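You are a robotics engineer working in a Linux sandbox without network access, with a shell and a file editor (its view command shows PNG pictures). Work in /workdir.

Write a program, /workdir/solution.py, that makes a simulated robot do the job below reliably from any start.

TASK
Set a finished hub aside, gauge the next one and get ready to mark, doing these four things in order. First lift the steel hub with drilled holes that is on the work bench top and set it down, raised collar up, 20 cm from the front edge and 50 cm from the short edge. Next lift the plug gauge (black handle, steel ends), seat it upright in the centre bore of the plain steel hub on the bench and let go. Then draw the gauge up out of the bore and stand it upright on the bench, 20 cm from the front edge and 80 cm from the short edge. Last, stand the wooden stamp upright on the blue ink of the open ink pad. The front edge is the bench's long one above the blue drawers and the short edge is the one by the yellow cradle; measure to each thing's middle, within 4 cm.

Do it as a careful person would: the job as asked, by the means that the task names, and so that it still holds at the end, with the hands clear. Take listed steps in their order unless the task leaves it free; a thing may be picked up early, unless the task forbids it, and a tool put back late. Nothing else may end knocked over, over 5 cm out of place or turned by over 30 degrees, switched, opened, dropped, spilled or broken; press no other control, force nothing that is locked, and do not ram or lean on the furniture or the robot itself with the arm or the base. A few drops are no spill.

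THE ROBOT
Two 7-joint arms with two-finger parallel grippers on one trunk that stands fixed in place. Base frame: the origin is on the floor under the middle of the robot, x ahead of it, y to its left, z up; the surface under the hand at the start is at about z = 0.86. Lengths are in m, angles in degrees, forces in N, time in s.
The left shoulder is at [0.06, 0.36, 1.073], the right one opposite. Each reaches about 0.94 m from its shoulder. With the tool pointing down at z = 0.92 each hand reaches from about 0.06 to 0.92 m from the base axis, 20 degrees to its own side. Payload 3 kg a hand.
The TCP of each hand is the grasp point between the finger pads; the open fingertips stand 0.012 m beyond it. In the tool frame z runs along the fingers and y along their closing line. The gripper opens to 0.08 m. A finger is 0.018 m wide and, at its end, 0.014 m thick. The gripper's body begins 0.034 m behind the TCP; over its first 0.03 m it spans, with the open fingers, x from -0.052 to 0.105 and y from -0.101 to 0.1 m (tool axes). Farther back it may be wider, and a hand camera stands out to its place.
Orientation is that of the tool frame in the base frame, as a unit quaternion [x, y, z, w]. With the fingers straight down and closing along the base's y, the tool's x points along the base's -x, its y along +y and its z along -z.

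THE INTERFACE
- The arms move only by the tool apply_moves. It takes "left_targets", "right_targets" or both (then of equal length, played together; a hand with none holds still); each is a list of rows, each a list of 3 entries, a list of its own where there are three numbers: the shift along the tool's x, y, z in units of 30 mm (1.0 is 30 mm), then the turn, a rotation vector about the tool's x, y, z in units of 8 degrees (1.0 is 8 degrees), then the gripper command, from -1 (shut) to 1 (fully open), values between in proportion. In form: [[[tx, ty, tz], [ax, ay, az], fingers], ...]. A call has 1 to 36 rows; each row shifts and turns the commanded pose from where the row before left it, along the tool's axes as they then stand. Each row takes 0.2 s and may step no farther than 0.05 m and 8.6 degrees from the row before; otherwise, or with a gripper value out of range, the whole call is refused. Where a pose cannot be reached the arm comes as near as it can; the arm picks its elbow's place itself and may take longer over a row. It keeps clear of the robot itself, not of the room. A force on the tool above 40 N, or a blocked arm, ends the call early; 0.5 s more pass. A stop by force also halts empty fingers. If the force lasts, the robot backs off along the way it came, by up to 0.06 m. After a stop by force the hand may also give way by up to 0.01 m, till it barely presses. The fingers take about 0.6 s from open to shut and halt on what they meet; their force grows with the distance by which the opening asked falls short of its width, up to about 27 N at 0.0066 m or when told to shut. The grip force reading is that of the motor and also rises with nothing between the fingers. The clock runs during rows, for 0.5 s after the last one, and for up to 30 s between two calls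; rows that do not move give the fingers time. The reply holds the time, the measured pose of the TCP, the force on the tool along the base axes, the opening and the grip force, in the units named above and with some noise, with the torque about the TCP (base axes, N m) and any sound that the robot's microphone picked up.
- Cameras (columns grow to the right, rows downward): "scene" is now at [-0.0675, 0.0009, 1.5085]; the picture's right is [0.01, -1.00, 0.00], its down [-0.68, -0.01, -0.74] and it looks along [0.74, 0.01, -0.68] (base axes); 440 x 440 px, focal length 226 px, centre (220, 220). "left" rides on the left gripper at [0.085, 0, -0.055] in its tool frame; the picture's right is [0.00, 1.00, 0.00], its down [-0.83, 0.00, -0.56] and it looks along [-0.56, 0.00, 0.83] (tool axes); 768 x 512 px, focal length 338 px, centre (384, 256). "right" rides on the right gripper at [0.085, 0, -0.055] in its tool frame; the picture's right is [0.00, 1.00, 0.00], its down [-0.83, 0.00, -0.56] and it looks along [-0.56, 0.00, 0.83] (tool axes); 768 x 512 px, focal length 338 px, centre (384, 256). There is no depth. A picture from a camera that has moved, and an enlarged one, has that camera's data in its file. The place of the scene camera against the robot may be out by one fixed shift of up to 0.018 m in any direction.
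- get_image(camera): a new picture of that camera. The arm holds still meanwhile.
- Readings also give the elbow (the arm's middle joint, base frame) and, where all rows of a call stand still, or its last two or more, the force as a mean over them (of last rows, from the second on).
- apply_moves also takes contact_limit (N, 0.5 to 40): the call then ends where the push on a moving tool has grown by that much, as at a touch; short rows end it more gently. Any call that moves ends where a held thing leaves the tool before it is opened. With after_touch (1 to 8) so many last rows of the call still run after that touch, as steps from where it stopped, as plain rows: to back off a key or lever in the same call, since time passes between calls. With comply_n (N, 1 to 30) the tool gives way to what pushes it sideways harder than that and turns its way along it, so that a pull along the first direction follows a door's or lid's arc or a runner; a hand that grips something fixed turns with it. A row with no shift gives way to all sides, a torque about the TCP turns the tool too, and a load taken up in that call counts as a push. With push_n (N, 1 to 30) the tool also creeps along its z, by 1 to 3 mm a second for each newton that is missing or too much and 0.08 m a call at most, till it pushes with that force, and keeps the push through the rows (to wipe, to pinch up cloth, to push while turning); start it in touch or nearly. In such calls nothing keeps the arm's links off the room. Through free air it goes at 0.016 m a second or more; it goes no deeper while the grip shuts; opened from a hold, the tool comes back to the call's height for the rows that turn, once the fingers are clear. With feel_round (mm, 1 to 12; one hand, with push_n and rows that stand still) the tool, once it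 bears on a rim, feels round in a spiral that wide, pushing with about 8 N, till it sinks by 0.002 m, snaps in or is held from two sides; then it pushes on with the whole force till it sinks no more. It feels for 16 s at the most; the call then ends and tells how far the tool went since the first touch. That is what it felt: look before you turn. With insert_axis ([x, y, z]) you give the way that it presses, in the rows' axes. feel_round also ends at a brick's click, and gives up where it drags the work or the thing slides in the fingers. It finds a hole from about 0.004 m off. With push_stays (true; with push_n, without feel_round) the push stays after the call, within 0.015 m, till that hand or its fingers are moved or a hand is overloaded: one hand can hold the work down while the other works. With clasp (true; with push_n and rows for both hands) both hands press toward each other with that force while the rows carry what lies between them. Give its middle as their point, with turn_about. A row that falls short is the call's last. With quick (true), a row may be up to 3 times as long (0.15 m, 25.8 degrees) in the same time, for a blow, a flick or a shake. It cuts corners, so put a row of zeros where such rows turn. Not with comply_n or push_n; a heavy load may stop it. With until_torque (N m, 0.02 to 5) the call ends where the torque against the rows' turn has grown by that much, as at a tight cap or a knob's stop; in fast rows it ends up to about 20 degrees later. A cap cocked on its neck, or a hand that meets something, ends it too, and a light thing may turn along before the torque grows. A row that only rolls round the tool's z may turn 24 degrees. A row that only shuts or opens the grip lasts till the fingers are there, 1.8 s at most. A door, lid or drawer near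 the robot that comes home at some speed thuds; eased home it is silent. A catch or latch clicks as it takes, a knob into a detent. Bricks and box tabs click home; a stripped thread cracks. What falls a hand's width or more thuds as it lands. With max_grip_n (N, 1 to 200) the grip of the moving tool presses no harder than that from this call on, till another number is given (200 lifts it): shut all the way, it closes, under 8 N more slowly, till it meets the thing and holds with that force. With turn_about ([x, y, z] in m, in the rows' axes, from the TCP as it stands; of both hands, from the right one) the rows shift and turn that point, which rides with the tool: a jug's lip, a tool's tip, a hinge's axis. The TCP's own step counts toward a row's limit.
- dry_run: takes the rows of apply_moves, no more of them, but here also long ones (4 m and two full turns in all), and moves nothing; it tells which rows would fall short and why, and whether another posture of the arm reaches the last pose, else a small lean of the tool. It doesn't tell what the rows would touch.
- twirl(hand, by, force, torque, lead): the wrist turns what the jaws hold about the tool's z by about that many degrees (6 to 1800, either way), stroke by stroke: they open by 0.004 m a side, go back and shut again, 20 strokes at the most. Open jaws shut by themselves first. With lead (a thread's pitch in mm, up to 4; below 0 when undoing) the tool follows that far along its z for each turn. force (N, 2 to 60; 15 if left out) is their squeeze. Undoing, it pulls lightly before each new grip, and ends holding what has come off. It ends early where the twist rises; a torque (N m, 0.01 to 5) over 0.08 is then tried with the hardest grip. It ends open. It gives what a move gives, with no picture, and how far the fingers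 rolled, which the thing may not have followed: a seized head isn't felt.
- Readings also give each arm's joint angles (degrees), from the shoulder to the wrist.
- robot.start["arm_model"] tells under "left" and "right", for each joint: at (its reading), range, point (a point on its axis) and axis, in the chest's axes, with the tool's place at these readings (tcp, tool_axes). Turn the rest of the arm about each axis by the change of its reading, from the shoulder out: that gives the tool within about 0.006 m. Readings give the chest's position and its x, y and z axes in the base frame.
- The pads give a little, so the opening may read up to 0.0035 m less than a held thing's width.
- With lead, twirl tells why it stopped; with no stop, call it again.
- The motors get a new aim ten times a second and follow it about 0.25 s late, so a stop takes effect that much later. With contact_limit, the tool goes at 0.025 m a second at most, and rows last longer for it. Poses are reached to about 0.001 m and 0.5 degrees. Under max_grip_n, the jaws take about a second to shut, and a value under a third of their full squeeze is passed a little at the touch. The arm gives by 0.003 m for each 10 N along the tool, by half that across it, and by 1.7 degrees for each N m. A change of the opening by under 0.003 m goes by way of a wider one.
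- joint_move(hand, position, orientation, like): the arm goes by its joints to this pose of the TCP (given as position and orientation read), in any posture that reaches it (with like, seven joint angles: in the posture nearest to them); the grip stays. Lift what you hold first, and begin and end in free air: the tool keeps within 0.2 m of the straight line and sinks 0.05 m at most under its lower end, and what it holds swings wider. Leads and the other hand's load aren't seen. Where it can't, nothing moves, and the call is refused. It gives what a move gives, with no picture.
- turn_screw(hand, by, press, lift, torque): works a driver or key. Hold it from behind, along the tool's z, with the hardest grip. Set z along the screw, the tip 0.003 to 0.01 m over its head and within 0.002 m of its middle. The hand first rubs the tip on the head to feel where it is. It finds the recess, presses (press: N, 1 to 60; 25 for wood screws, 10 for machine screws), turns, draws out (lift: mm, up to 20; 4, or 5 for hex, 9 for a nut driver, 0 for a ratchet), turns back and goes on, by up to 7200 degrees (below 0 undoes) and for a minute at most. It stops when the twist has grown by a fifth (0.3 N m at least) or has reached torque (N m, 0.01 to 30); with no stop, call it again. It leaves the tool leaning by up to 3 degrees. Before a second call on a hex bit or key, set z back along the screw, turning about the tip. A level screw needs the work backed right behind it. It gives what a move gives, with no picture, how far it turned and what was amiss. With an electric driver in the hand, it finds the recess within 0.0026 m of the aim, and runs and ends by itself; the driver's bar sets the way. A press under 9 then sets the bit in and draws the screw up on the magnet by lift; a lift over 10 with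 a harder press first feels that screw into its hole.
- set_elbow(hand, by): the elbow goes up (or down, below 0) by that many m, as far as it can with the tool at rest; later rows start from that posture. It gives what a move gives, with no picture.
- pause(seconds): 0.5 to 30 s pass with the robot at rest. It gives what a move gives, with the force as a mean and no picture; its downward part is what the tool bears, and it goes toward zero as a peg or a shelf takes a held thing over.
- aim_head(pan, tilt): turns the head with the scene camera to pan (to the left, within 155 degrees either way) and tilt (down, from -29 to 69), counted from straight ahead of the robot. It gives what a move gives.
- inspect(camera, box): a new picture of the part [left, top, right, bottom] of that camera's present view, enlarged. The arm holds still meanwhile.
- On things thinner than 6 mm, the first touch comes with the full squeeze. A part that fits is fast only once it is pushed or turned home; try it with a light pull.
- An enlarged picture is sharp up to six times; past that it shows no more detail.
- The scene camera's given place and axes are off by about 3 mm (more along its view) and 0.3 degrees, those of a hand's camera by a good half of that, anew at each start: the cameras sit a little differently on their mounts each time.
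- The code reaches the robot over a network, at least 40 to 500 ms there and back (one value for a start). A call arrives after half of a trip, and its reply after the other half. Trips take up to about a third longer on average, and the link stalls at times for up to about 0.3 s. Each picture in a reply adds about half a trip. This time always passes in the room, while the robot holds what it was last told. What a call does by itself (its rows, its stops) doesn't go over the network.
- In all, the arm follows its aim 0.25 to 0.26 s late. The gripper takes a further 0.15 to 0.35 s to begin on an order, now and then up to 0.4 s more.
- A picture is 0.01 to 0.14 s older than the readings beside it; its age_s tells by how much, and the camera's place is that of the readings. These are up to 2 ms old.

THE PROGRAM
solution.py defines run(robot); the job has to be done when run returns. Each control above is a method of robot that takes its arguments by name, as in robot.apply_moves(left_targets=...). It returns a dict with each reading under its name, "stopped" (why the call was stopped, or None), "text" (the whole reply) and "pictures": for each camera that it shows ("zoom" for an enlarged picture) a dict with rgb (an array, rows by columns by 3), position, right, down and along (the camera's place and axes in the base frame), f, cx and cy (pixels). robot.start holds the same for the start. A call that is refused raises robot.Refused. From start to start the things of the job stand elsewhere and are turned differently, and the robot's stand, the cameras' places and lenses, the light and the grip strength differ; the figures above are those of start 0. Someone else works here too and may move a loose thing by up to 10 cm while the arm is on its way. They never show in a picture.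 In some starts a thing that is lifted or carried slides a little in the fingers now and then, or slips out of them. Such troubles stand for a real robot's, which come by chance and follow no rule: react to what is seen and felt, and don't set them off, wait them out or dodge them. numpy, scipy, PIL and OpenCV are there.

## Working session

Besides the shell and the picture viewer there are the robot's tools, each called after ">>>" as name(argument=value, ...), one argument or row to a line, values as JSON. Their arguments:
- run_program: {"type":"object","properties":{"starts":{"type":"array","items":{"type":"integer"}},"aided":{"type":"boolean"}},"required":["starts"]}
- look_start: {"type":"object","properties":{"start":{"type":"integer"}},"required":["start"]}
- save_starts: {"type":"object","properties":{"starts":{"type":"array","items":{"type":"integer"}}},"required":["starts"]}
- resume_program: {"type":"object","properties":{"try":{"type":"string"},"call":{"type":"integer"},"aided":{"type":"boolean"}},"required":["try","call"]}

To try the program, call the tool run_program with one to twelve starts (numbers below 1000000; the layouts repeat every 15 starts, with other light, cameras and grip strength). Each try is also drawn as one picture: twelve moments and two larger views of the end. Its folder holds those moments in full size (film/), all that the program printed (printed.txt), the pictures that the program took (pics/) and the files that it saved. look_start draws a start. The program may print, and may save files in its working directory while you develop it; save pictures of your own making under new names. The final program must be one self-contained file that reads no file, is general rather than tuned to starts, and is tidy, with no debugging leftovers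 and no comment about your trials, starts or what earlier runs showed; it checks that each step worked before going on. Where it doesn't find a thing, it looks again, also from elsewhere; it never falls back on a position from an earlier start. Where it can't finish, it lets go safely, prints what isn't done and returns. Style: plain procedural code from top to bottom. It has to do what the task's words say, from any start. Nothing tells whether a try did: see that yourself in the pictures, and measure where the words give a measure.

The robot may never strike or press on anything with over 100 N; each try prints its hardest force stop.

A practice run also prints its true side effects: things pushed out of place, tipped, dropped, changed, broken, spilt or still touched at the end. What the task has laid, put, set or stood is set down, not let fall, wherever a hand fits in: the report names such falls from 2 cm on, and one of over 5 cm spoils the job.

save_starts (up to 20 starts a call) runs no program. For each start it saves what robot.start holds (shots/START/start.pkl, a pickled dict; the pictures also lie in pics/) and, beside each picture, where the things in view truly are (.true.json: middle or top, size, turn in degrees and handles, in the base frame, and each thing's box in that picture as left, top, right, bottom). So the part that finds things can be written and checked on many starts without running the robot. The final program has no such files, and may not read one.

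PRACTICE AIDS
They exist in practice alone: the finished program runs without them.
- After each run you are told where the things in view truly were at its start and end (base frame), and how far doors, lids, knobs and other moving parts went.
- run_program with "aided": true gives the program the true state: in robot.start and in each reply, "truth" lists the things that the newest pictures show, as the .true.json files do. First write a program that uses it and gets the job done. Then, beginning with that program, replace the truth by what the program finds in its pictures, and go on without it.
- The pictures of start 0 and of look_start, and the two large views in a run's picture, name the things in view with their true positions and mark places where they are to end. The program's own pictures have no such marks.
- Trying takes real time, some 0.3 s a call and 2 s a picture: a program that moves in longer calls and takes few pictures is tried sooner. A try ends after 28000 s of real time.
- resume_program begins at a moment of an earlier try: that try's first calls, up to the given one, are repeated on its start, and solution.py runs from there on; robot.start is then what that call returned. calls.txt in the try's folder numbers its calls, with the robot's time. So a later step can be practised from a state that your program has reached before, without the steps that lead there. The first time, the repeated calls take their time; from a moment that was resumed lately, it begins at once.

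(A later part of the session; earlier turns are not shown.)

```bash
cd /workdir && cat src/p6_plans.py src/p7_steps.py
```

```text
# ---------------------------------------------------------------- choosing grasps and routes

HOOK_RADIUS, HOOK_HEIGHT, HUB_TIP = 0.0585, 0.015, 70.0
OVER_COLLAR = 0.047
GRIP_HEIGHT = {"gauge": 0.129, "stamp": 0.059}
GRIP_WIDTH = {"drilled hub": 0.0714, "gauge": 0.046, "stamp": 0.031}

# Extra height and sideways detour of a carry.
ROUTES = [(0, 0), (0, 0.07), (0, -0.07), (0, 0.15), (0, -0.15), (0.035, 0), (0.08, 0), (0.15, 0)]


def thing_pose(job, name):
    return job["things"][name]["origin"], job["things"][name]["rotation"]


def upright(rotation):
    return rotation[2, 2] > 0.9


def tip_up(grasp, origin, out):
    """Tip the hub on to the far side of its rim, led a little upward against the arm's sag."""
    run = eased(36)
    lead = 0.003 * np.minimum(run * 25, 1)[:, None] * UP
    return swing(grasp, origin - 0.094 * out, np.cross(out, UP), run * HUB_TIP, lead)


def tip_down(pose, held):
    """Lay the hub, which stands on its rim, flat again."""
    origin, rotation = compose(pose, held)
    axis = unit(np.cross(rotation[:, 2], UP))
    pivot = origin + 0.094 * np.cross(axis, rotation[:, 2]) * -np.sign(np.cross(axis, rotation[:, 2])[2])
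    return swing(pose, pivot, axis, eased(36) * angle_between(rotation[:, 2], UP))


def grasp_options(job, hand, name):
    """Grasps of a thing, each with a cost and the path that then takes up its weight.

    The hub is too heavy to hang by friction, so one finger goes in its bore and one on its rim,
    and it is tipped until it hangs on the first.
    """
    origin, rotation = thing_pose(job, name)
    radial = bearing(origin - job["arms"][hand]["points"][0])
    options = []
    if name == "drilled hub":
        for way, side, lean in itertools.product(range(0, 360, 15), (90, -90), (0, 14, -14)):
            out = heading(way)
            grasp = (origin + HOOK_RADIUS * out + (HOOK_HEIGHT + abs(lean) / 7000) * UP,
                     turn(out, lean) @ tool_rotation(way + side, 0))
            options.append({"grasp": grasp, "hover": shifted(grasp, 0.09 * UP), "out": out,
                            "lift": tip_up(grasp, origin, out), "cost": abs(lean) / 4})
    else:
        leans = (20, 12, 30, 40, 50, 58) if name == "gauge" else (15, 0, 30, 45)
        for way, lean in itertools.product(range(-105, 106, 15), leans):
            grasp = (origin + GRIP_HEIGHT[name] * UP, tool_rotation(radial + way, lean))
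            hover = shifted(grasp, -(0.075 + lean / 650) * grasp[1][:, 2])
            options.append({"grasp": grasp, "hover": hover, "lift": [grasp],
                            "cost": abs(way) / 60 + abs(lean - leans[0]) / 12})
    for option in options:
        option.update(hand=hand, middle=origin, held=compose(inverse(option["grasp"]), (origin, rotation)))
    return options


def best_grasps(job, hand, name, count):
    arm = job["arms"][hand]
    if flat_distance(job["things"][name]["origin"], arm["points"][0]) > 0.95:
        return []
    options = grasp_options(job, hand, name)
    for option in options:
        option["approach"] = (travel_path(arm, job["aim"][hand], option["hover"])
                              + line(arm, option["hover"], option["grasp"]) + option["lift"])
    costs, angles = rate(job, hand, [option["approach"] for option in options], joint_angles(job, hand), [name])
    for option, cost, end in zip(options, costs, angles):
        option.update(cost=option["cost"] + cost, angles=end, pose=option["lift"][-1])
    return sorted([option for option in options if option["cost"] < 100], key=lambda option: option["cost"])[:count]


def best_carries(job, hand, name, starts, target):
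    """Routes from some starts to above a target, cheapest first.

    A target has its place, the things that it lies on or in, the height from which to set down,
    and for a thing that is to be aligned, the direction of its long side.
    """
    options = []
    for start in starts:
        spins = [(spin, abs(spin) / 60) for spin in range(-120, 121, 20)]
        if "along" in target:
            square = target["along"] - bearing((start["pose"][1] @ start["held"][1])[:, 0])
            spins = [(spin + off, abs(spin) / 120 + abs(off) / 8) for spin in (square % 180, square % 180 - 180)
                     for off in (0, -12, 12)]
        least = max(target["place"][2] + target["above"], target.get("clear", 0)) - start["middle"][2]
        for (spin, cost), (extra, detour) in itertools.product(spins, ROUTES):
            path = carry_path(start["pose"], start["middle"], target["place"] + target["above"] * UP,
                              spin, max(least, 0) + extra, detour)
            landed = shifted(path[-1], -target["above"] * UP)
            ending = [landed] * 2 + (tip_down(landed, start["held"]) if name == "drilled hub" else [])
            options.append(dict(start, carry=path, ending=ending,
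                                cost=start["cost"] + cost + 40 * extra + 6 * abs(detour)))
    if not options:
        return []
    loads = np.array([placed(SPHERES[name.split()[-1]], option["held"]) for option in options])
    costs, _ = rate(job, hand, [option["carry"] + option["ending"] for option in options],
                    np.array([option["angles"] for option in options]), [name, *target["on"]], loads)
    for option, cost in zip(options, costs):
        option["cost"] += cost
    return sorted([option for option in options if option["cost"] < 100], key=lambda option: option["cost"])


def plan_transfer(job, name, target):
    """The best hand, grasp and route that take a thing to a target, or None."""
    plans = []
    for hand in HANDS:
        if flat_distance(target["place"], job["arms"][hand]["points"][0]) < 0.95:
            for count in (6, 30):
                routes = best_carries(job, hand, name, best_grasps(job, hand, name, count), target)
                if routes:
                    break
            plans += list({id(route["grasp"]): route for route in routes[::-1]}.values())
    for plan in sorted(plans, key=lambda plan: plan["cost"])[:12]:
        if in_reach(job, plan["hand"], plan["approach"] + plan["carry"] + plan["ending"]):
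            return plan
    return None


def free_spot(job, name, wish, reach):
    """A place near the wished one where a thing has room."""
    steps = np.linspace(-reach, reach, 15)
    spots = level_grid(wish[0] + steps, wish[1] + steps, 0.0).reshape(-1, 3)
    spots = spots[(np.linalg.norm(spots - wish, axis=1) <= reach + 1e-6) & over_bench(job["bench"], spots, 0.08)]
    spheres = SPHERES[name.split()[-1]]
    room = (clearance(job, spots[:, None] + spheres[:, :3], thing_spheres(job, [name])) - spheres[:, 3]).min(1)
    return spots[np.argmax(np.minimum(room, reach) - 0.4 * np.linalg.norm(spots - wish, axis=1))]


# ---------------------------------------------------------------- handling

def go_to(job, hand, pose):
    """Bring an empty hand to a pose, with the other one out of the way."""
    park(job, HANDS[1 - HANDS.index(hand)])
    follow(job, {hand: travel_path(job["arms"][hand], job["aim"][hand], pose) + [pose]})


def check_grip(job, hand, name):
    if abs(finger_gap(job, hand) - GRIP_WIDTH[name]) > 0.007:
        raise Trouble(f"the {name} is not between the fingers")


def pick_up(job, name, target_of):
    """Go to a thing, look at it again from close by and grip it. Returns the plan that was used."""
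    for _ in range(5):
        if not upright(job["things"][name]["rotation"]):
            raise Trouble(f"the {name} is lying")
        plan = plan_transfer(job, name, target_of(job))
        if plan is None:
            raise Trouble(f"no clear way to move the {name}")
        hand = plan["hand"]
        go_to(job, hand, plan["hover"])
        if not in_place(job, name, take_view(job, hand), plan):
            continue
        grasp = shifted(plan["grasp"], job["things"][name]["origin"] - plan["middle"])
        move_exactly(job, hand, shifted(grasp, 0.45 * (plan["hover"][0] - plan["grasp"][0])), 0.015)
        if in_place(job, name, take_view(job, hand), plan):
            break
        move(job, hand, plan["hover"])
    else:
        raise Trouble(f"the {name} does not stay in place")
    grasp = shifted(plan["grasp"], job["things"][name]["origin"] - plan["middle"])
    if move_exactly(job, hand, grasp, 0.006, touch=8):
        raise Trouble(f"the fingers met something on their way to the {name}")
    job["held"] = {"hand": hand, "name": name, "pose": compose(inverse(grasp), thing_pose(job, name))}
    set_grip(job, hand, SHUT)
    check_grip(job, hand, name)
    return plan


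def in_place(job, name, view, plan):
    find_again(job, name, view)
    origin, rotation = thing_pose(job, name)
    return flat_distance(origin, plan["middle"]) < 0.015 and upright(rotation)


def carry(job, middle, target, short=0.0):
    """Take the held thing, whose middle is given, to just above a target, or that far short of it."""
    hand, name = job["held"]["hand"], job["held"]["name"]
    start = {"pose": job["aim"][hand], "angles": joint_angles(job, hand), "held": job["held"]["pose"],
             "middle": middle, "cost": 0.0}
    for route in best_carries(job, hand, name, [start], target)[:8]:
        if in_reach(job, hand, route["carry"] + route["ending"]):
            path = [pose for pose in route["carry"] if flat_distance(pose[0], route["carry"][-1][0]) >= short]
            follow(job, {hand: path + path[-1:]})
            check_grip(job, hand, name)
            return
    raise Trouble(f"no clear way to carry the {name}")


def held_pose(job):
    return compose(job["aim"][job["held"]["hand"]], job["held"]["pose"])


def look_at_held(job):
    """Measure how the gauge or the stamp sits in the fingers; gives the view with it masked."""
    hand, name = job["held"]["hand"], job["held"]["name"]
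    view = take_view(job, hand)
    fit, hulls = (fit_held_gauge, gauge_hulls) if name == "gauge" else (fit_held_stamp, stamp_hulls)
    pose, score = fit(view, *compose(view["pose"], job["held"]["pose"]))
    if score < 0.25:
        raise Trouble(f"the {name} is not seen in the fingers")
    job["held"]["pose"] = compose(inverse(view["pose"]), pose)
    covered = cv2.dilate(silhouette(view, hulls(*pose)), np.ones((9, 9)))
    view = make_view(view["picture"], view["gap"], job["lens"][hand])
    view["free"] *= 1 - covered
    return view


def standing_at(job, place, spin=0.0):
    """The tool's pose in which the held thing stands upright at a place."""
    rotation = held_pose(job)[1]
    level = turn(UP, spin) @ turn(np.cross(rotation[:, 2], UP), angle_between(rotation[:, 2], UP)) @ rotation
    return compose((place, level), inverse(job["held"]["pose"]))


def lower(job, hand, goal, force):
    """Go down to a pose, and a little beyond, until something bears. Returns the height left."""
    if not move(job, hand, shifted(goal, -0.012 * UP), 0.005, touch=force):
        raise Trouble("nothing bears the held thing")
    return measured(job, hand)[0][2] - goal[0][2]


def let_go(job, hand):
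    """Open the fingers and draw the hand back, so that it sees what it has left."""
    job["held"] = None
    set_grip(job, hand, OPEN)
    follow(job, {hand: [job["aim"][hand]] * 2})
    pose = job["aim"][hand]
    lean = angle_between(pose[1][:, 2], -UP)
    move(job, hand, shifted(pose, 0.02 * UP - (0.07 + lean / 650) * pose[1][:, 2]), 0.01)


def check_standing(job, hand, name, place, tolerance):
    job["things"][name] = {"origin": place, "rotation": np.eye(3)}
    if find_again(job, name, take_view(job, hand)) > tolerance or not upright(job["things"][name]["rotation"]):
        raise Trouble(f"the {name} does not stand where it should")


# ---------------------------------------------------------------- the four steps

def hub_target(job):
    return {"place": free_spot(job, "drilled hub", bench_point(job["bench"], 0.2, 0.5), 0.02),
            "on": [], "above": 0.02}


def lay_hub_down(job, hand):
    """Lower the hanging hub on to its rim and lay it flat."""
    if not move(job, hand, shifted(job["aim"][hand], -0.25 * UP), 0.005, touch=5):
        raise Trouble("the hub's rim did not meet the bench")
    follow(job, {hand: tip_down(job["aim"][hand], job["held"]["pose"])})
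    for _ in range(6):
        if borne_weight(job, hand) < 5 or measured(job, hand)[0][2] < BENCH_Z + 0.0135:
            break
        follow(job, {hand: [shifted(job["aim"][hand], -0.002 * UP)]})


def set_hub_aside(job):
    plan = pick_up(job, "drilled hub", hub_target)
    hand, origin = plan["hand"], job["things"]["drilled hub"]["origin"]
    follow(job, {hand: tip_up(job["aim"][hand], origin, plan["out"])})
    check_grip(job, hand, "drilled hub")
    if borne_weight(job, hand) < 15:
        raise Trouble("the hub does not hang on the hand")
    target = hub_target(job)
    carry(job, origin, target)
    lay_hub_down(job, hand)
    let_go(job, hand)
    check_standing(job, hand, "drilled hub", target["place"], 0.018)
    park(job, hand)


def bore_target(job):
    return {"place": job["things"]["plain hub"]["origin"], "on": ["plain hub"], "above": OVER_COLLAR}


def bench_target(job, place):
    target = {"place": place, "on": [], "above": 0.026}
    if flat_distance(job["things"]["gauge"]["origin"], job["things"]["plain hub"]["origin"]) < HUB_RADIUS:
        target.update(on=["plain hub"], clear=BENCH_Z + OVER_COLLAR)
    return target


def stand_gauge(job, wish, reach):
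    """Lift the gauge, from the bore or the bench, and stand it on the bench near a wished place."""
    def target_of(job):
        return bench_target(job, free_spot(job, "gauge", wish, reach))

    hand = pick_up(job, "gauge", target_of)["hand"]
    target = target_of(job)
    if target["on"]:
        draw_up(job, hand)
    carry(job, held_pose(job)[0], target)
    look_at_held(job)
    move(job, hand, standing_at(job, target["place"] + 0.01 * UP), 0.01)
    if lower(job, hand, standing_at(job, target["place"]), 5) > 0.008:
        raise Trouble("the gauge met something above the bench")
    let_go(job, hand)
    check_standing(job, hand, "gauge", target["place"], 0.018)


def look_at_bore(job, hand):
    """Hold the gauge beside the plain hub's collar and measure both. Returns the bore's place."""
    for _ in range(4):
        target = bore_target(job)
        if flat_distance(held_pose(job)[0], target["place"]) > 0.09:
            carry(job, held_pose(job)[0], target, 0.075)
        side, fingers = job["aim"][hand][1][:, 1], job["aim"][hand][1][:, 2]
        aside = 0.066 * side * np.sign(side @ (held_pose(job)[0] - target["place"]))
        place = target["place"] + target["above"] * UP + aside - 0.065 * fingers * (1, 1, 0)
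        move(job, hand, standing_at(job, place), 0.012)
        view = look_at_held(job)
        if find_again(job, "plain hub", view) < 0.03:
            return fit_bore(view, job["things"]["plain hub"]["origin"])
    raise Trouble("the plain hub does not stay in place")


def try_bore(job, hand, place):
    """Lower the gauge into the bore, taken to be at that place. Returns whether it is seated."""
    for height in (0.041, 0.038):
        if move_exactly(job, hand, standing_at(job, place + height * UP), 0.012, touch=4):
            return False
    for force in (10, 14, 18):
        slide(job, hand, BENCH_Z - 0.006 - held_pose(job)[0][2], force)
        if not 0.004 < held_pose(job)[0][2] - BENCH_Z < 0.029:
            break
    else:
        look_at_held(job)
    return held_pose(job)[0][2] < BENCH_Z + 0.004


def draw_up(job, hand):
    """Raise the gauge out of the bore, or off its rim, until it hangs clear of the collar."""
    for _ in range(4):
        if held_pose(job)[0][2] > BENCH_Z + 0.031:
            move(job, hand, standing_at(job, on_bench(held_pose(job)[0], OVER_COLLAR)), 0.006)
            return
        slide(job, hand, BENCH_Z + OVER_COLLAR - held_pose(job)[0][2], 20)
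        check_grip(job, hand, "gauge")
        look_at_held(job)
    raise Trouble("the gauge sticks in the bore")


def gauge_the_hub(job):
    if plan_transfer(job, "gauge", bore_target(job)) is None:
        stand_gauge(job, bench_point(job["bench"], 0.33, 0.82), 0.07)
    hand = pick_up(job, "gauge", bore_target)["hand"]
    for radius, first in ((0.002, 0), (0.002, 60), (0.0036, 30), (0.0036, 90)):
        bore = look_at_bore(job, hand)
        draw_up(job, hand)
        for nudge in [np.zeros(3)] + [radius * heading(first + way) for way in (0, 120, 240)]:
            if try_bore(job, hand, bore + nudge):
                let_go(job, hand)
                check_standing(job, hand, "gauge", bore, 0.008)
                return
            draw_up(job, hand)
    raise Trouble("the gauge does not go into the bore")


def put_gauge_back(job):
    stand_gauge(job, bench_point(job["bench"], 0.2, 0.8), 0.02)


def ink_target(job):
    origin, rotation = thing_pose(job, "ink")
    return {"place": origin, "on": ["ink"], "above": 0.016, "along": bearing(rotation[:, 0])}


def ink_the_stamp(job):
    hand = pick_up(job, "stamp", ink_target)["hand"]
    for _ in range(4):
        carry(job, held_pose(job)[0], ink_target(job))
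        moved = find_again(job, "ink", look_at_held(job))
        target = ink_target(job)
        askew = (target["along"] - bearing(held_pose(job)[1][:, 0]) + 90) % 180 - 90
        if moved < 0.02 and abs(askew) < 25:
            break
    else:
        raise Trouble("the ink pad does not stay in place")
    move(job, hand, standing_at(job, target["place"] + 0.01 * UP, askew - np.clip(askew, -10, 10)), 0.01)
    if lower(job, hand, standing_at(job, target["place"]), 3) > 0.008:
        raise Trouble("the stamp met something above the ink")
    let_go(job, hand)
    found = find_stamp([take_view(job, hand)], target["place"], 0.1, INK_HEIGHT)
    if not found or not upright(found["rotation"]) or flat_distance(found["origin"], target["place"]) > 0.012:
        raise Trouble("the stamp does not stand on the ink")
    job["things"]["stamp"] = found


def clear_hands(job):
    """Set down whatever is held, open the fingers and take the hands away."""
    held = job["held"]
    for hand in HANDS:
        try:
            if held and held["hand"] == hand and finger_gap(job, hand) > 0.01:
                if held["name"] != "drilled hub":
                    move(job, hand, shifted(job["aim"][hand], -0.2 * UP), 0.005, touch=4)
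                elif not upright(held_pose(job)[1]):
                    lay_hub_down(job, hand)
        except Trouble as trouble:
            print("While setting down:", trouble)
        try:
            if job["grip"][hand] == SHUT or job["aim"][hand][0][2] < BENCH_Z + 0.16:
                let_go(job, hand)
            park(job, hand)
        except Trouble as trouble:
            print("While drawing back:", trouble)


STEPS = [("set the drilled hub aside", set_hub_aside, ["drilled hub"]),
         ("seat the gauge in the plain hub", gauge_the_hub, ["gauge", "plain hub"]),
         ("stand the gauge on the bench", put_gauge_back, ["gauge", "plain hub"]),
         ("stand the stamp on the ink", ink_the_stamp, ["stamp", "ink"])]


def run(robot):
    start = robot.start
    job = {"robot": robot, "reading": start, "held": None, "things": {}, "grip": dict.fromkeys(HANDS, OPEN),
           "arms": {hand: read_arm(start, hand) for hand in HANDS}}
    job["aim"] = {hand: (measured(job, hand)[0], job["arms"][hand]["tool"]) for hand in HANDS}
    job["lens"] = {hand: new_lens(start["pictures"][hand], job["aim"][hand]) for hand in HANDS}
    for number, (label, step, needed) in enumerate(STEPS):
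        for attempt in range(5):
            try:
                if attempt or any(name not in job["things"] for name in needed):
                    survey(job, needed)
                step(job)
                break
            except (Trouble, robot.Refused) as trouble:
                print(f"Trying to {label}: {trouble}")
                clear_hands(job)
        else:
            print("Not done:", "; ".join(label for label, _, _ in STEPS[number:]))
            return
    clear_hands(job)
    print("All four steps are done.")
```

```bash
cd /workdir && cat dev/log.py dev/exp5.py; ls dev runs | head -80
```

```text
# ================= dev logging (not part of the final program)
import pickle as _pk, builtins as _b, time as _time
def _log(*a):
    with open('log.txt', 'a') as f: _b.print(*a, file=f)
def print(*a):
    _log('SAY', *a); _b.print(*a)
_run = run
class _Spy:
    def __init__(self, robot):
        self.r = robot; self.start = robot.start; self.Refused = robot.Refused; self.truth = {}; self.n = 0; self.calls = 0; self.t = 0
        self.see(robot.start, quiet=True)
    def see(self, reply, quiet=False):
        for t in reply.get('truth', []):
            k = t['name'] + ('_top' if 'top' in t else '')
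            if k not in ('drilled steel hub', 'plain steel hub', 'bore plug gauge', 'rubber stamp', 'ink pad_top'): continue
            v = (t.get('centre', t.get('top')), t.get('yaw'), t.get('tilt'))
            o = self.truth.get(k)
            if o and not quiet and (np.linalg.norm(np.subtract(o[0], v[0])) > 0.0015 or abs((o[2] or 0) - (v[2] or 0)) > 1): _log('      TRUTH', k, o, '->', v)
            self.truth[k] = v
    def __getattr__(self, name):
        def call(**k):
            reply = getattr(self.r, name)(**k); self.calls += 1
            if name == 'get_image':
                self.n += 1; self.see(reply)
                h = k['camera']
                if _JOB and 'field' in _JOB[0]:
                    _pk.dump(dict(picture=reply['pictures'][h], truth=dict(self.truth), lens=_JOB[0]['lens'][h], gap=finger_gap(_JOB[0], h), held=_JOB[0]['held'], things=_JOB[0]['things']), open(f'v{self.n:02d}.pkl', 'wb'))
            elif name == 'dry_run':
                if 'every row' not in reply['text']: _log('      dry:', reply['text'][:230])
            else:
                self.t = reply['t']
                if name == 'joint_move': _log('   JM', k['hand'], reply['t'], reply[k['hand'] + '_position'], reply[k['hand'] + '_joint angles'], reply['text'][:150])
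                for h in HANDS:
                    if h + '_targets' in k and len([x for x in k if 'targets' in x]) == 1 or name == 'pause' and _JOB[0]['grip'][h] < 0:
                        _log(f"   #{self.calls} t={reply['t']} {h[0]} n={len(k.get(h+'_targets',[]))} {k.get('contact_limit','')} {np.round(np.array(reply[h+'_position'])*1000,1)} F{np.round(reply.get(h+'_mean force', reply[h+'_wrist_force']),1)} gap {reply[h+'_finger_gap']*1000:.1f} {_short(reply['stopped'])}", [(x, reply[x]) for x in reply if 'sound' in x or 'hear' in x] or '')
            return reply
        return call
_JOB = []
def _short(t): return '' if not t else 'TOUCH' + t.split()[3] if 'as much as was asked' in t else 'STOP ' + t[:110]
_fit_bore = fit_bore
def fit_bore(view, origin):
    b = _fit_bore(view, origin); tr = _JOB[0]['robot'].truth.get('plain steel hub')
    _log('  BORE', np.round(b * 1000, 1), 'err', np.round((b[:2] - tr[0][:2]) * 1000, 1) if tr else ''); return b
_TN = {'drilled hub': 'drilled steel hub', 'plain hub': 'plain steel hub', 'gauge': 'bore plug gauge', 'stamp': 'rubber stamp', 'ink': 'ink pad_top'}
_survey = survey
def survey(job, wanted):
    _JOB[:] = [job]
    _survey(job, wanted)
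    _log('SURVEY', {n: (np.round(t['origin'][:2], 3).tolist(), round(float(t['rotation'][2, 2]), 1), round(t['score'], 2)) for n, t in job['things'].items()}, np.round(job['bench']['corner'], 3))
    _pk.dump({k: v for k, v in job.items() if k not in ('robot',)}, open(f"job{job['robot'].n:02d}.pkl", 'wb'))
_find_again = find_again
def find_again(job, name, view):
    d = _find_again(job, name, view); t = job['things'][name]; tr = job['robot'].truth.get(_TN[name])
    _log(f"  SEE v{job['robot'].n:02d} {name} {np.round(t['origin'], 4)} moved {d*1000:.1f} score {t['score']:.2f}", 'err', np.round((t['origin'][:2] - tr[0][:2]) * 1000, 1) if tr else '')
    return d
_look_at_held = look_at_held
def look_at_held(job):
    before = job['held']['pose']; v = _look_at_held(job); after = job['held']['pose']; n = job['held']['name']
    a, b = compose(v['pose'], before), compose(v['pose'], after); tr = job['robot'].truth.get(_TN[n])
    _log(f"  HELD v{job['robot'].n:02d} {n} shift {np.round((b[0]-a[0])*1000,1)} tilt {angle_between(b[1][:,2],UP):.1f}", 'err', np.round((b[0] + b[1][:, 2] * (0.07 if n == 'gauge' else 0.039) - tr[0]) * 1000, 1) if tr else '', tr)
    return v
_plan_transfer = plan_transfer
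def plan_transfer(job, name, target):
    p = _plan_transfer(job, name, target)
    _log('PLAN', name, p and f"{p['hand']} cost {p['cost']:.1f} lean {angle_between(p['grasp'][1][:,2],-UP):.0f} cam {bearing(p['grasp'][1][:,0]):.0f} out {bearing(p.get('out',UP)):.0f} q{np.round(np.degrees(p['angles'])).astype(int)}")
    return p
def run(robot):
    np.set_printoptions(suppress=True, linewidth=200)
    spy = _Spy(robot); t0 = _time.process_time(); _run(spy); _log('CPU', round(_time.process_time() - t0)); _log('END t', spy.t, 'calls', spy.calls, 'pics', spy.n)

def run(robot):
    np.set_printoptions(suppress=True, precision=4, linewidth=200)
    job = {"robot": robot, "reading": robot.start, "held": None, "things": {}, "grip": {"left": OPEN, "right": OPEN}}
    job["arms"] = {"left": {"points": [np.array([0.06, 0.36, 1.07])], "middle_spin": 0.0}}
    h = "left"
    job["aim"] = {h: measured(job, h)}
    def hub():
        return [t for t in robot.get_image(camera=h).get('truth', []) if t['name'] == 'drilled steel hub'][0]
    def state(tag):
        r = job["reading"]; p = measured(job, h); t = hub()
        d = np.array(t['centre']) - p[0]
        F = np.array(r.get(h + '_mean force', r[h + '_wrist_force']))
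        print(f"  {tag} t {r['t']} z {(p[0][2]-.86)*1000:.1f} lean {angle_between(p[1][:, 2], -UP):.1f} tilt {t['tilt']} hubz {(t['centre'][2]-.877)*1000:.0f} Fo {F @ out:.1f} Fz {F[2]:.1f} M {np.array(r[h + '_moment']) @ np.cross(out, UP):.2f} gap {r[h + '_finger_gap'] * 1000:.1f} N {r[h + '_grip_force']} rel {np.round(d @ p[1] * 1000, 1)}", (r['stopped'] or '')[:30])
    t = hub(); origin = on_bench(t['centre']); way = t['yaw'] + 270
    out = heading(way); R = tool_rotation(way - 90, 0); side = np.cross(UP, out)
    move(job, h, (on_bench(job['aim'][h][0], 0.07), job['aim'][h][1]), 0.01)
    c = origin + (0.066 + 0.047) * out
    move(job, h, (c + 0.06 * UP, R), 0.01)
    for du, dv in ((0, 0), (1.2, 0), (-1.2, 0), (0, 1.2), (0, -1.2), (1, 1), (-1, -1), (1, -1), (-1, 1), (-2.5, 0), (2.5, 0)):
        p = c + (du * out + dv * side) / 1000
        move_exactly(job, h, (p + 0.034 * UP, R), 0.01)
        move_exactly(job, h, (p + 0.029 * UP, R), 0.01)
        slide(job, h, -0.02, 8)
        m = measured(job, h)[0] - c
        print(du, dv, 'at', round(m @ out * 1000, 1), round(m @ side * 1000, 1), 'z', round(m[2] * 1000, 1))
        if du == dv == 0: hub()
        move(job, h, (on_bench(job['aim'][h][0], 0.034), R), 0.01)
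dev:
a.png
base.py
build.sh
exp1.py
exp2.py
exp3.py
exp4.py
exp5.py
fing.py
h0.png
h1.png
load.py
log.py
m1.png
m2.png
prof.py
show.py
t0.py
t1.py
t2.py
t3.py
t4.py
t5.py
t6.py
t7.py
t8.py
t9.py
truth.py
v1.png
v2.png

runs:
002_start1
003_start0
004_start0
005_start0
006_start0
007_start0
008_start0
009_start0
010_start0
010_start1
010_start2
010_start3
010_start4
010_start5
010_start6
010_start7
011_start10
011_start11
011_start12
011_start13
011_start14
011_start8
011_start9
012_start0
013_start0
014_start0
015_start0
016_start0
016_start1
016_start2
017_start1
018_start1
019_start1
020_start1
021_start1
022_start0
022_start2
022_start3
022_start4
022_start5
022_start6
022_start7
022_start8
```

View /workdir/start0/pics/000_scene.png

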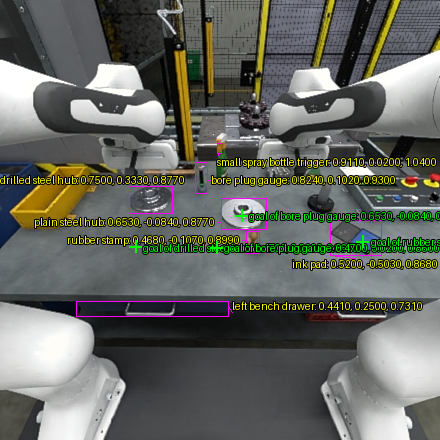

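```bash
cd /workdir && for r in 002_start1 003_start0 004_start0 005_start0 006_start0 007_start0 008_start0 009_start0; do echo "== $r"; ls runs/$r | tr '\n' ' '; echo; head -c 1800 runs/$r/printed.txt | cut -c1-220; done
```

```text
== 002_start1
pics 
== 003_start0
a0.pkl calls.txt film film.png pics printed.txt solution.py 
/workdir/runs/003_start0
[{'name': 'drilled steel hub', 'centre': [0.75, 0.333, 0.877], 'size': [0.19, 0.19, 0.034], 'yaw': 69.0, 'tilt': 0, 'foot_top_z': [0.86, 0.894]}, {'name': 'work bench', 'top': [0.69, -0.25, 0.86], 'size': [1.5, 0.8], 'ya
left t 2.0 real 2.4 [0.7197, 0.3331, 1.0512] err [-0.0003  0.0001  0.0012] ang 0.16 F [0.4, 0.5, 1.1] gap 0.0801 0.0 None []
t: 2.0
left_position: [0.7197, 0.3331, 1.0512]
left_orientation: [0.0, 1.0, -0.001, -0.001]
left_wrist_force: [0.4, 0.5, 1.1]
left_moment: [0.03, -0.01, -0.02]
left_finger_gap: 0.0801
left_grip_force: 0.0
left_joint angles: [
== 004_start0
a0.pkl a1.pkl a10.pkl a11.pkl a12.pkl a13.pkl a14.pkl a15.pkl a16.pkl a2.pkl a3.pkl a4.pkl a5.pkl a6.pkl a7.pkl a8.pkl a9.pkl calls.txt film film.png pics printed.txt solution.py 
left t 2.0 real 1.8 [0.7198, 0.333, 1.0515] err [-0.0002  0.      0.0015] ang 0.20 F [0.3, 0.5, 1.1] gap 0.0801 0.0 None []
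pic a0 1.4
a1 [234, 63, 529, 358] {'position': array([0.6357, 0.3345, 1.1048]), 'right': array([1.3e-03, 1.0e+00, 3.0e-04]), 'down': array([ 0.8268, -0.0012,  0.5625]), 'along': array([ 5.625e-01, -5.000e-04, -8.268e-01]), 'f': 587
left t 5.7 real 3.2 [0.6215, 0.1022, 0.998] err [ 0.0015  0.0002 -0.002 ] ang 0.49 F [0.4, -1.4, 1.1] gap 0.0801 0.1 None []
pic a2 2.4
a3 [280, 168, 481, 368] {'position': array([0.5234, 0.1038, 0.9753]), 'right': array([-0.002 ,  1.    ,  0.0069]), 'down': array([ 0.1861, -0.0065,  0.9825]), 'along': array([ 0.9825,  0.0033, -0.1861]), 'f': 866.3, 'cx'
a4 [342, 172, 418, 247] {'position': array([0.5234, 0.1039, 0.9753]), 'right': array([-0.0021,  1.    ,  0.0068]), 'down': array([ 0.1864, -0.0064,  0.9825]), 'along': array([ 0.9825,  0.0034, -0.1864]), 'f': 2310.0, 'cx
a5 [340, 296, 421, 377] {'position': array([0.5234, 0.1039, 0.9753]), 'right': array([-0.0021,  1.    ,  0.0068]), 'down': array([ 0.1865, -0.0064,  0.9824]), 'along': array([ 0.9825,  0.0033, -0.1865]), 'f': 2138.9, 'cx
left t 8.5 real 2.0 [0.5497, 0.3316, 0.998] err [-0.0003 -0.0014 -0.002 ] ang 0.55 F [-0.1, 0.3, 0.3] gap 0.0801 0.2 None []
pic a6 1.3
a7 [268, 139, 499, 369] {'position': array([0.45  , 0.3334, 0.9941]), 'right': array([ 0.0023,  1.    , -0.0025]), 'down': array([0.3575, 0.0015, 0.9339]), 'along': array([ 0.9339, -0.0029, -0.3574]), 'f': 753.3, 'cx': 3
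== 005_start0
b0.pkl b1.pkl b10.pkl b11.pkl b12.pkl b13.pkl b14.pkl b15.pkl b16.pkl b17.pkl b18.pkl b19.pkl b2.pkl b20.pkl b21.pkl b3.pkl b4.pkl b5.pkl b6.pkl b7.pkl b8.pkl b9.pkl calls.txt film film.png pics printed.txt solution.py 
left t 2.2 real 2.6 [0.4491, 0.5002, 1.2006] err [-0.0009  0.0002  0.0006] ang 0.26 F [0.5, -0.5, -0.5] gap 0.0801 0.0 None []
  wait 3.4 [0.4492, 0.4997, 1.2004] [0.0, 1.0, 0.0, 0.0] F [-0.14, 0.22, -0.17] M [0.02, -0.02, -0.03] gap 0.0801 0.0
  wait 4.5 [0.4492, 0.4998, 1.2004] [0.0, 1.0, 0.0, 0.0] F [-0.18, 0.17, -0.31] M [-0.01, 0.04, -0.02] gap 0.0801 0.0
  hold 5.6 [0.4492, 0.4998, 1.2004] [0.0, 1.0, 0.0, 0.0] F [0.2, 0.2, 0.2] [-0.23, 0.35, -0.06] M [0.02, -0.03, 0.01] gap 0.0801 0.1 None []
  wait 6.7 [0.4492, 0.4997, 1.2004] [0.0, 1.0, 0.0, 0.0] F [0.29, -0.15, -0.07] M [0.01, -0.01, -0.02] gap 0.0801 0.1
left t 9.6 real 2.9 [0.7499, 0.3328, 0.9596] err [-0.0001 -0.0002 -0.0004] ang 0.16 F [-0.2, -0.3, -0.3] gap 0.0801 0.1 None []
  hold 10.6 [0.7496, 0.3332, 0.9592] [0.0, 1.0, 0.0, 0.0] F [0.7, -1.0, -0.8] [-0.2, -0.02, -0.12] M [0.03, -0.02, 0.0] gap 0.0801 0.2 None []
  hold 11.6 [0.7495, 0.3333, 0.9592] [0.0, 1.0, 0.0, 0.0] F [0.0, -0.9, 0.3] [-0.15, 0.11, 0.01] M [0.01, 0.0, -0.05] gap 0.0801 0.1 None []
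  wait 12.7 [0.7495, 0.3333, 0.9592] [0.0, 1.0, 0.0, 0.0] F [0.02, 0.17, -0.17] M [0.0, 0.0, 0.01] gap 0.0801 0.0
left t 14.2 real 1.4 [0.7508, 0.3329, 0.9202] err [ 0.0008 -0.0001  0.0002] ang 0.00 F [-0.2, 0.3, 0.5] gap 0.0801 0.0 None []
  hold 15.2 [0.7509, 0.333, 0.9199] [0.0, 1.0, 0.0, 0.0] F [0.1, 0.8, 0.6] [-0.54, 0.17, -0.06] M [-0.02, 0.0, 0.03] gap 0.0801 0.1 None []
   TRUTH drilled steel hub {'name': 'drilled steel hub', 'centre': [0.75, 0.333, 0.877], 'size': [0.19, 0.19, 0.034], 'yaw': 69.0, 'tilt': 0, 'foot_top_z': [0.86, 0.894]}
left t 17.4 real 2.1 [0.7502, 0.3329, 0.8877] err [ 0.0002 -0.0001 -0.0003] ang 0.00 F [0.1, -0.6, -0.5] gap 0.0801 0.2 None []
   TRUTH drilled steel hub {'name': 'drilled steel hub', 'centre': [0.75, 0.333, 0.877
== 006_start0
c10.pkl c2.pkl c5.pkl c8.pkl calls.txt film film.png pics printed.txt solution.py 
  step 22.6 [0.7504, 0.3324, 0.8876] [0.0, 1.0, 0.0, -0.001] F [-2.9, -0.6, -3.5] [-2.51, -0.39, -2.55] M [0.26, 0.12, 0.12] gap 0.0755 26.6 None
  step 24.0 [0.7504, 0.3324, 0.8876] [0.0, 1.0, 0.0, 0.0] F [0.1, 2.5, -6.4] [0.5, 2.42, -7.23] M [-0.05, 0.16, -0.01] gap 0.0755 27.6 None
  step 25.4 [0.7504, 0.3324, 0.8876] [-0.001, 1.0, 0.0, -0.001] F [2.4, 3.1, -11.3] [2.48, 2.53, -10.67] M [-0.35, 0.11, -0.15] gap 0.0755 27.5 None
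   TRUTH drilled steel hub {'name': 'drilled steel hub', 'centre': [0.75, 0.333, 0.877], 'size': [0.19, 0.19, 0.034], 'yaw': 69.0, 'tilt': 0, 'foot_top_z': [0.86, 0.894]}
  step 27.1 [0.7499, 0.3323, 0.8878] [0.0, 1.0, 0.0, -0.002] F [1.1, 0.0, -18.8] [2.83, 0.83, -15.98] M [-0.07, -0.15, 0.03] gap 0.0755 27.0 None
  step 28.6 [0.7507, 0.333, 0.8885] [-0.001, 1.0, 0.0, -0.002] F [0.4, 1.2, -25.0] [-0.93, -0.42, -24.33] M [-0.01, 0.11, 0.03] gap 0.0755 27.0 None
  step 30.0 [0.7495, 0.3322, 0.8902] [-0.001, 1.0, 0.0, -0.002] F [-0.4, 0.1, -23.9] [-0.76, -0.19, -23.86] M [-0.03, -0.03, 0.06] gap 0.0754 26.4 None
   TRUTH drilled steel hub {'name': 'drilled steel hub', 'centre': [0.749, 0.332, 0.877], 'size': [0.19, 0.19, 0.034], 'yaw': 68.0, 'tilt': 0, 'foot_top_z': [0.86, 0.894]}
  step 31.7 [0.7496, 0.3327, 0.8907] [0.0, 1.0, 0.0, -0.002] F [-0.2, 0.1, -25.8] [0.58, -0.76, -26.37] M [-0.03, -0.03, 0.02] gap 0.0751 26.4 None
  step 33.1 [0.7502, 0.3329, 0.8919] [0.0, 1.0, 0.0, -0.002] F [0.1, -0.4, -27.6] [-0.36, -0.13, -27.46] M [-0.03, -0.01, -0.04] gap 0.0751 26.4 None
  step 34.5 [0.7504, 0.3327, 0.8947] [0.0, 1.0, 0.0, -0.002] F [0.4, -0.8, -26.5] [-0.51, -0.59, -26.34] M [-0.07, 0.04, -0.06] gap 0.0751 26.7 None
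   TRUTH drilled steel hub {'name': 'drilled steel hub', 'centre': [0.75, 0.332, 0.877], 'size': [0.19, 0.19, 0.034], 'yaw': 67.
== 007_start0
aligned.pkl aligned2.pkl calls.txt corner.pkl corner2.pkl film film.png pics printed.txt solution.py tilted.pkl tilted2.pkl wall.pkl wall2.pkl 
===== aligned
left t 17.7 real 1.0 [0.7503, 0.3325, 0.9203] err [ 0.0003 -0.0005  0.0003] ang 0.12 F [0.6, -1.3, 1.0] gap 0.0801 0.1 None []
left t 18.6 real 1.4 [0.749, 0.3328, 0.92] err [-0.001  -0.0002  0.    ] ang 0.12 F [0.3, 0.4, 0.8] gap 0.0801 0.1 None []
left t 20.6 real 2.2 [0.75, 0.3327, 0.8863] err [ 0.     -0.0003 -0.0002] ang 0.33 F [-1.2, 0.1, 2.3] gap 0.0801 0.1 None []
  hold 22.3 [0.7501, 0.3327, 0.8865] [0.016, 1.0, 0.0, 0.0] F [0.1, -0.4, 1.7] [-0.66, 0.1, 2.5] M [0.56, -0.08, 0.29] gap 0.0757 26.5 None []
  hold 23.4 [0.7501, 0.3327, 0.8865] [0.016, 1.0, 0.0, 0.0] F [0.0, -0.1, 3.3] [0.01, 0.13, 2.67] M [0.27, -0.05, 0.17] gap 0.0757 27.4 None []
pic aligned 1.7
  step 25.2 [0.7501, 0.3327, 0.8865] F [-0.59, 2.33, -4.17] M [-0.14, -0.11, -0.08] gap 0.0757 27.2 [0.75, 0.333, 0.877] 0 69.0 [0.86, 0.894] 
  step 26.8 [0.7501, 0.3327, 0.8865] F [-1.59, -0.02, -16.71] M [0.08, -0.02, 0.07] gap 0.0757 26.7 [0.75, 0.333, 0.877] 0 69.0 [0.86, 0.894] 
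  step 28.5 [0.7498, 0.3332, 0.8871] F [-0.58, -0.87, -20.29] M [-0.02, 0.06, 0.02] gap 0.0757 27.3 [0.75, 0.333, 0.877] 0 69.0 [0.86, 0.894] 
  step 30.1 [0.7505, 0.3332, 0.891] F [-0.64, 0.27, -25.0] M [0.29, 0.08, 0.25] gap 0.0758 27.2 [0.751, 0.333, 0.877] 0 67.0 [0.86, 0.894] stopped in row 5 (left hand): the force on the tool passed its limit at 40 N (th
  step 31.8 [0.7505, 0.3332, 0.891] F [2.03, -0.13, -13.13] M [-0.24, -0.02, -0.04] gap 0.0758 26.5 [0.751, 0.333, 0.877] 0 67.0 [0.86, 0.894] 
pic aligned2 1.4
  step 34.8 [0.751, 0.3333, 0.8896] F [-9.56, 0.46, 27.19] M [-0.49, 0.02, -0.22] gap 0.0757 26.2 [0.751, 0.333, 0.877] 0 67.0 [0.86, 0.894] stopped in row 12 (left hand): the force on the tool passed its limit at 40 N (
  hold 36.5 [0.751, 0.3333, 0.8897] [0.012, 1.0, 0.001, 0.005] F [0.3, 0.2, 
== 008_start0
calls.txt d0.pkl d1.pkl d10.pkl d40.pkl d80.pkl d90.pkl d91.pkl d92.pkl film film.png pics printed.txt solution.py 
  gc 17.6 [0.8085, 0.3321, 0.9316] err [ 0.5 -0.9 -2.4] [-0.2 -0.   0.1] F [0.05, -0.24, -0.12] M [0.02, -0.05, 0.04] gap 0.0801 0.0 [0.75, 0.333, 0.877] 0 [0.86, 0.894] [13.6, 46.1, -16.9, 71.8, 13.5, 63.9, 85.8] 
  gc 18.8 [0.8077, 0.3319, 0.9111] err [-0.3 -1.1 -2.9] [-0.2 -0.   0.1] F [0.17, 0.12, -0.51] M [0.01, 0.01, 0.02] gap 0.0801 0.0 [0.75, 0.333, 0.877] 0 [0.86, 0.894] [13.6, 47.3, -16.6, 72.9, 13.8, 61.8, 85.6] 
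pic d0 1.4
  gc 21.4 [0.8081, 0.3328, 0.8729] err [ 0.1 -0.2 -1.1] [-0.2 -0.   0.1] F [0.5, 0.9, 1.1] M [-0.02, -0.01, 0.01] gap 0.0801 0.1 [0.75, 0.333, 0.877] 0 [0.86, 0.894] [13.2, 50.4, -15.9, 73.3, 14.5, 58.3, 85.2] 
  hold 23.1 [0.8082, 0.3328, 0.8724] [0.708, -0.706, 0.001, 0.001] F [2.0, -0.7, 1.1] [0.12, -0.21, 0.25] M [0.2, 0.74, 0.13] gap 0.0715 27.0 None []
  hold 24.2 [0.8082, 0.3328, 0.8724] [0.709, -0.705, 0.001, 0.001] F [1.5, -0.2, 0.6] [-0.07, 0.11, 0.44] M [0.16, 0.83, 0.14] gap 0.0714 26.6 None []
pic d1 1.4
left hand would fall short: row 13, 14, 15 (row 13: joint 2, 5 at its end (1 is at the shoulder); short by 0.007 m and 3.0 degrees; no clear posture reaches the last pose from here; it does with the tool turned by [0.0, 
  gc 26.0 [0.8081, 0.3327, 0.8725] err [ 0.7 -0.3 -8.3] [0.2 1.7 0.3] F [5.23, -1.18, -9.88] M [0.03, 0.69, 0.27] gap 0.0714 26.9 [0.75, 0.333, 0.877] 0 [0.86, 0.894] [13.4, 50.1, -16.1, 73.8, 14.4, 57.7, 85.5] 
  gc 27.4 [0.8057, 0.3326, 0.8773] err [ -1.   -0.4 -10.3] [0.3 1.2 0.3] F [3.7, -0.17, -14.19] M [0.04, 0.38, 0.08] gap 0.0715 27.0 [0.747, 0.333, 0.88] 2 [0.859, 0.9] [14.3, 47.6, -16.4, 78.2, 14.4, 53.4, 85.2] 
  gc 29.0 [0.804, 0.3326, 0.8858] err [-1.2 -0.4 -9.6] [-0.   1.   0.3] F [-3.14, -0.27, -15.05] M [0.17, 0.49, 0.07] gap 0.0715 27.0 [0.746, 0.333, 0.
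== 009_start0
calls.txt e0.pkl e1.pkl film film.png pics printed.txt solution.py 
  gc 1.0 [0.4987, 0.2002, 1.1289] err [-1.3  0.2 -1.1] [0.1 0.  0. ] F [0.2, 0.6, 0.6] M [0.02, -0.02, -0.02] gap 0.0801 0.0 [0.824, 0.102, 0.93] 0 [0.86, 1.0] [8.2, -16.5, 10.7, 127.6, 3.2, 68.7, 17.3] 
  gc 4.4 [0.5, -0.1993, 1.2506] err [0.  0.7 0.6] [-0.1 -0.2  0.1] F [-0.6, -0.2, 0.6] M [-0.05, 0.04, -0.01] gap 0.0798 0.0 [0.824, 0.102, 0.93] 0 [0.86, 1.0] [31.8, -24.5, -24.1, 125.5, 41.5, 72.7, -92.5] 
pic e0 1.5
  gc 7.7 [0.4997, 0.2001, 1.1298] err [-0.3  0.1 -0.2] [0.1 0.1 0. ] F [0.3, 0.5, 0.9] M [0.0, 0.01, -0.02] gap 0.0801 0.1 [0.824, 0.102, 0.93] 0 [0.86, 1.0] [-2.7, -17.1, 20.6, 127.1, 6.2, 69.3, 104.9] 
pic e1 1.5
  gc 11.3 [0.3996, -0.5504, 1.2511] err [-0.4 -0.4  1.1] [ 0.2 -0.1 -0.1] F [-0.3, -0.5, 0.7] M [0.0, 0.0, -0.03] gap 0.0798 0.0 [0.824, 0.102, 0.93] 0 [0.86, 1.0] [-11.5, -30.7, -13.2, 121.5, -6.4, 88.6, -22.5] 
  gc 14.8 [0.7997, 0.1011, 1.079] err [-0.3 -0.9 -1. ] [ 0.   0.1 -0.2] F [0.2, 0.2, 0.4] M [-0.01, -0.01, -0.01] gap 0.0801 0.0 [0.824, 0.102, 0.93] 0 [0.86, 1.0] [3.3, 35.9, 24.2, 74.1, -25.7, 55.6, 32.4] 
  gc 17.6 [0.8245, 0.1017, 0.9905] err [ 0.5 -0.3 -0.5] [ 0.  -0.  -0.1] F [0.4, 0.1, 0.2] M [-0.01, 0.0, -0.03] gap 0.0801 0.0 [0.824, 0.102, 0.93] 0 [0.86, 1.0] [5.2, 44.8, 21.1, 71.9, -28.1, 48.8, 33.6] 
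  hold 19.4 [0.8245, 0.1016, 0.9901] [0.0, 0.985, -0.002, 0.174] F [-0.2, 1.1, -0.8] [-0.15, 0.47, 0.2] M [-0.05, 0.0, 0.0] gap 0.046 26.8 None []
  hold 20.2 [0.8245, 0.1016, 0.9901] [0.0, 0.985, -0.002, 0.174] F [-0.6, 1.2, 0.4] [-0.67, 0.84, 0.19] M [-0.03, 0.02, -0.01] gap 0.046 26.5 None []
  gc 24.3 [0.6523, -0.0844, 1.0508] err [-0.7 -0.4 -0.2] [-0.  -0.   0.1] F [-0.6, -0.2, -7.7] M [-0.02, 0.0, 0.02] gap 0.046 27.5 [0.652, -0.084, 0.991] 0 [0.92, 1.061] [7.3, 30.3, 36.3, 91.5, -27.9, 45.9, 23.3] 
=== off (0, 0)
  gc 25.head: cannot open 'runs/002_start1/printed.txt' for reading: No such file or directory
```

```bash
cd /workdir && cat dev/exp2.py; echo ------; cat dev/exp4.py; echo -----; cat dev/fing.py | head -40
```

```text
def run(robot):
    np.set_printoptions(suppress=True, precision=4, linewidth=200)
    job = {"robot": robot, "reading": robot.start, "held": None, "things": {}, "grip": {"left": SHUT, "right": OPEN}}
    job["arms"] = {"left": {"points": [np.array([0.06, 0.36, 1.07])], "middle_spin": 0.0}}
    h = "left"
    job["aim"] = {h: measured(job, h)}
    R = job["aim"][h][1]
    out = heading(75)
    def hub():
        return [t for t in robot.get_image(camera=h).get('truth', []) if t['name'] == 'drilled steel hub'][0]
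    def state(tag):
        r = job["reading"]; p = measured(job, h); t = hub()
        d = np.array(t['centre']) - p[0]; u = p[1][:, 1] * np.sign(p[1][:, 1] @ out)
        F = np.array(r.get(h + '_mean force', r[h + '_wrist_force']))
        print(f"  {tag} lean {angle_between(p[1][:, 2], -UP):.1f} tilt {t['tilt']} dz {(p[0] - job['aim'][h][0])[2] * 1000:.1f} Fo {F @ out:.1f} Fz {F[2]:.1f} M {np.array(r[h + '_moment']) @ np.cross(out, UP):.2f} gap {r[h + '_finger_gap'] * 1000:.1f} w {-d @ p[1][:, 2] * 1000:.1f}", (r['stopped'] or '')[:30])
    for lead, hold in ((0.0, 1), (0.0, 0), (0.003, 0), (0.008, 0)):
        print('lead', lead)
        set_grip(job, h, OPEN)
        move(job, h, (on_bench(job['aim'][h][0], 0.05), R), 0.01)
        origin = on_bench(hub()['centre'])
        move(job, h, (origin + HOOK_RADIUS * out + 0.04 * UP, R), 0.01)
        move_exactly(job, h, (origin + HOOK_RADIUS * out + 0.008 * UP, R), 0.004, touch=4)
        print('  touch z', measured(job, h)[0][2])
        set_grip(job, h, SHUT); state('grip')
        g = job['aim'][h]; axis = np.cross(out, UP); pivot = origin - 0.094 * out
        def arc(a, b, n):
            ang = a + (b - a) * eased(n)
            return swing(g, pivot, axis, ang, lead * np.minimum(ang / 35, 1)[:, None] * UP)
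        try:
            if hold:
                follow(job, {h: arc(0, 12, 6)}); state('12')
                for i in range(3):
                    job['reading'] = robot.pause(seconds=5); state('hold')
                follow(job, {h: arc(12, 0, 6)}); state('0')
            else:
                follow(job, {h: arc(0, 68, 20) + arc(67, 68, 1) * 2}); state('68')
                follow(job, {h: arc(68, 20, 14) + arc(21, 20, 1) * 2}); state('20')
                follow(job, {h: arc(20, 0, 8) + [g] * 2}); state('0')
        except Trouble as t:
            state('fail')
------

def run(robot):
    np.set_printoptions(suppress=True, precision=4, linewidth=200)
    job = {"robot": robot, "reading": robot.start, "held": None, "things": {}, "grip": {"left": OPEN, "right": OPEN}}
    job["arms"] = {"left": {"points": [np.array([0.06, 0.36, 1.07])], "middle_spin": 0.0}}
    h = "left"
    job["aim"] = {h: measured(job, h)}
    def hub():
        return [t for t in robot.get_image(camera=h).get('truth', []) if t['name'] == 'drilled steel hub'][0]
    def state(tag):
        r = job["reading"]; p = measured(job, h); t = hub()
        d = np.array(t['centre']) - p[0]
        F = np.array(r.get(h + '_mean force', r[h + '_wrist_force']))
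        print(f"  {tag} t {r['t']} z {(p[0][2]-.86)*1000:.1f} lean {angle_between(p[1][:, 2], -UP):.1f} tilt {t['tilt']} hubz {(t['centre'][2]-.877)*1000:.0f} Fo {F @ out:.1f} Fz {F[2]:.1f} M {np.array(r[h + '_moment']) @ np.cross(out, UP):.2f} gap {r[h + '_finger_gap'] * 1000:.1f} N {r[h + '_grip_force']} rel {np.round(d @ p[1] * 1000, 1)}", (r['stopped'] or '')[:30])
    t = hub(); origin = on_bench(t['centre']); way = t['yaw'] + 45 + 270
    out = heading(way); R = tool_rotation(way + 180, 0); print(t['yaw'], way)
    move(job, h, (on_bench(job['aim'][h][0], 0.09), job['aim'][h][1]), 0.01)
    move(job, h, (origin + 0.0467 * out + 0.06 * UP, R), 0.01)
    move_exactly(job, h, (origin + 0.0467 * out + 0.034 * UP, R), 0.01)
    move_exactly(job, h, (origin + 0.0467 * out + 0.03 * UP, R), 0.01); state('over')
    slide(job, h, -0.022, 6); state('in')
    try:
        set_grip(job, h, SHUT); state('grip')
        for i in range(8):
            move(job, h, shifted(job['aim'][h], 0.008 * UP), 0.004); state('up')
        for i in range(3):
            job['reading'] = robot.pause(seconds=5); state('hold')
    except Trouble as t:
        state('fail')
-----
import numpy as np,pickle,cv2
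from scipy.spatial.transform import Rotation as Rot
def proj(p,X):
    d=X-p['position']; z=d@p['along']
    return np.stack([p['cx']+p['f']*(d@p['right'])/z,p['cy']+p['f']*(d@p['down'])/z],-1)
acc=[];offs=[]
res=0.0001
ys=np.arange(0.03,0.075,res); zs=np.arange(-0.04,0.02,res)
for s in range(15):
    d=pickle.load(open(f'data/survey{s}.pkl','rb'))
    for h in ('left','right'):
        V=[v for v in d['views'] if v[0]==h]
        med=np.median([v[1]['rgb'] for v in V],0).astype(np.uint8)
        _,p,pos,q=V[0]; R=Rot.from_quat(q)
        offs.append([*R.inv().apply(p['position']-pos)*1000,*R.inv().apply(p['along'])])
        ims=[]
        for sg in (1,-1):
            X=np.stack(np.broadcast_arrays(0.009,sg*ys[None,:],zs[:,None]),-1)
            uv=(proj(p,R.apply(X.reshape(-1,3))+pos)-0.5).reshape(len(zs),len(ys),2).astype(np.float32)
            ims.append(cv2.remap(med,uv[...,0],uv[...,1],cv2.INTER_CUBIC))
        acc.append(ims)
np.set_printoptions(precision=3,suppress=True)
print(np.mean(offs,0),np.std(offs,0))
A=np.array(acc)
def grid(im):
    im=np.clip(im*1.4,0,255).astype(np.uint8)
    for y in range(30,75,5):
        x=int(round((y/1000-0.03)/res)); cv2.line(im,(x,0),(x,im.shape[0]),(255,0,255),1); cv2.putText(im,str(y),(x+2,12),0,0.4,(255,255,0))
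    for z in range(-40,20,5):
        x=int(round((z/1000+0.04)/res)); cv2.line(im,(0,x),(im.shape[1],x),(255,0,255),1); cv2.putText(im,str(z),(2,x-2),0,0.4,(255,255,0))
    return im
cv2.imwrite('dev/v1.png',np.hstack([grid(A.mean((0,1))),grid(A[3,0]),grid(A[3,1])])[...,::-1])
```

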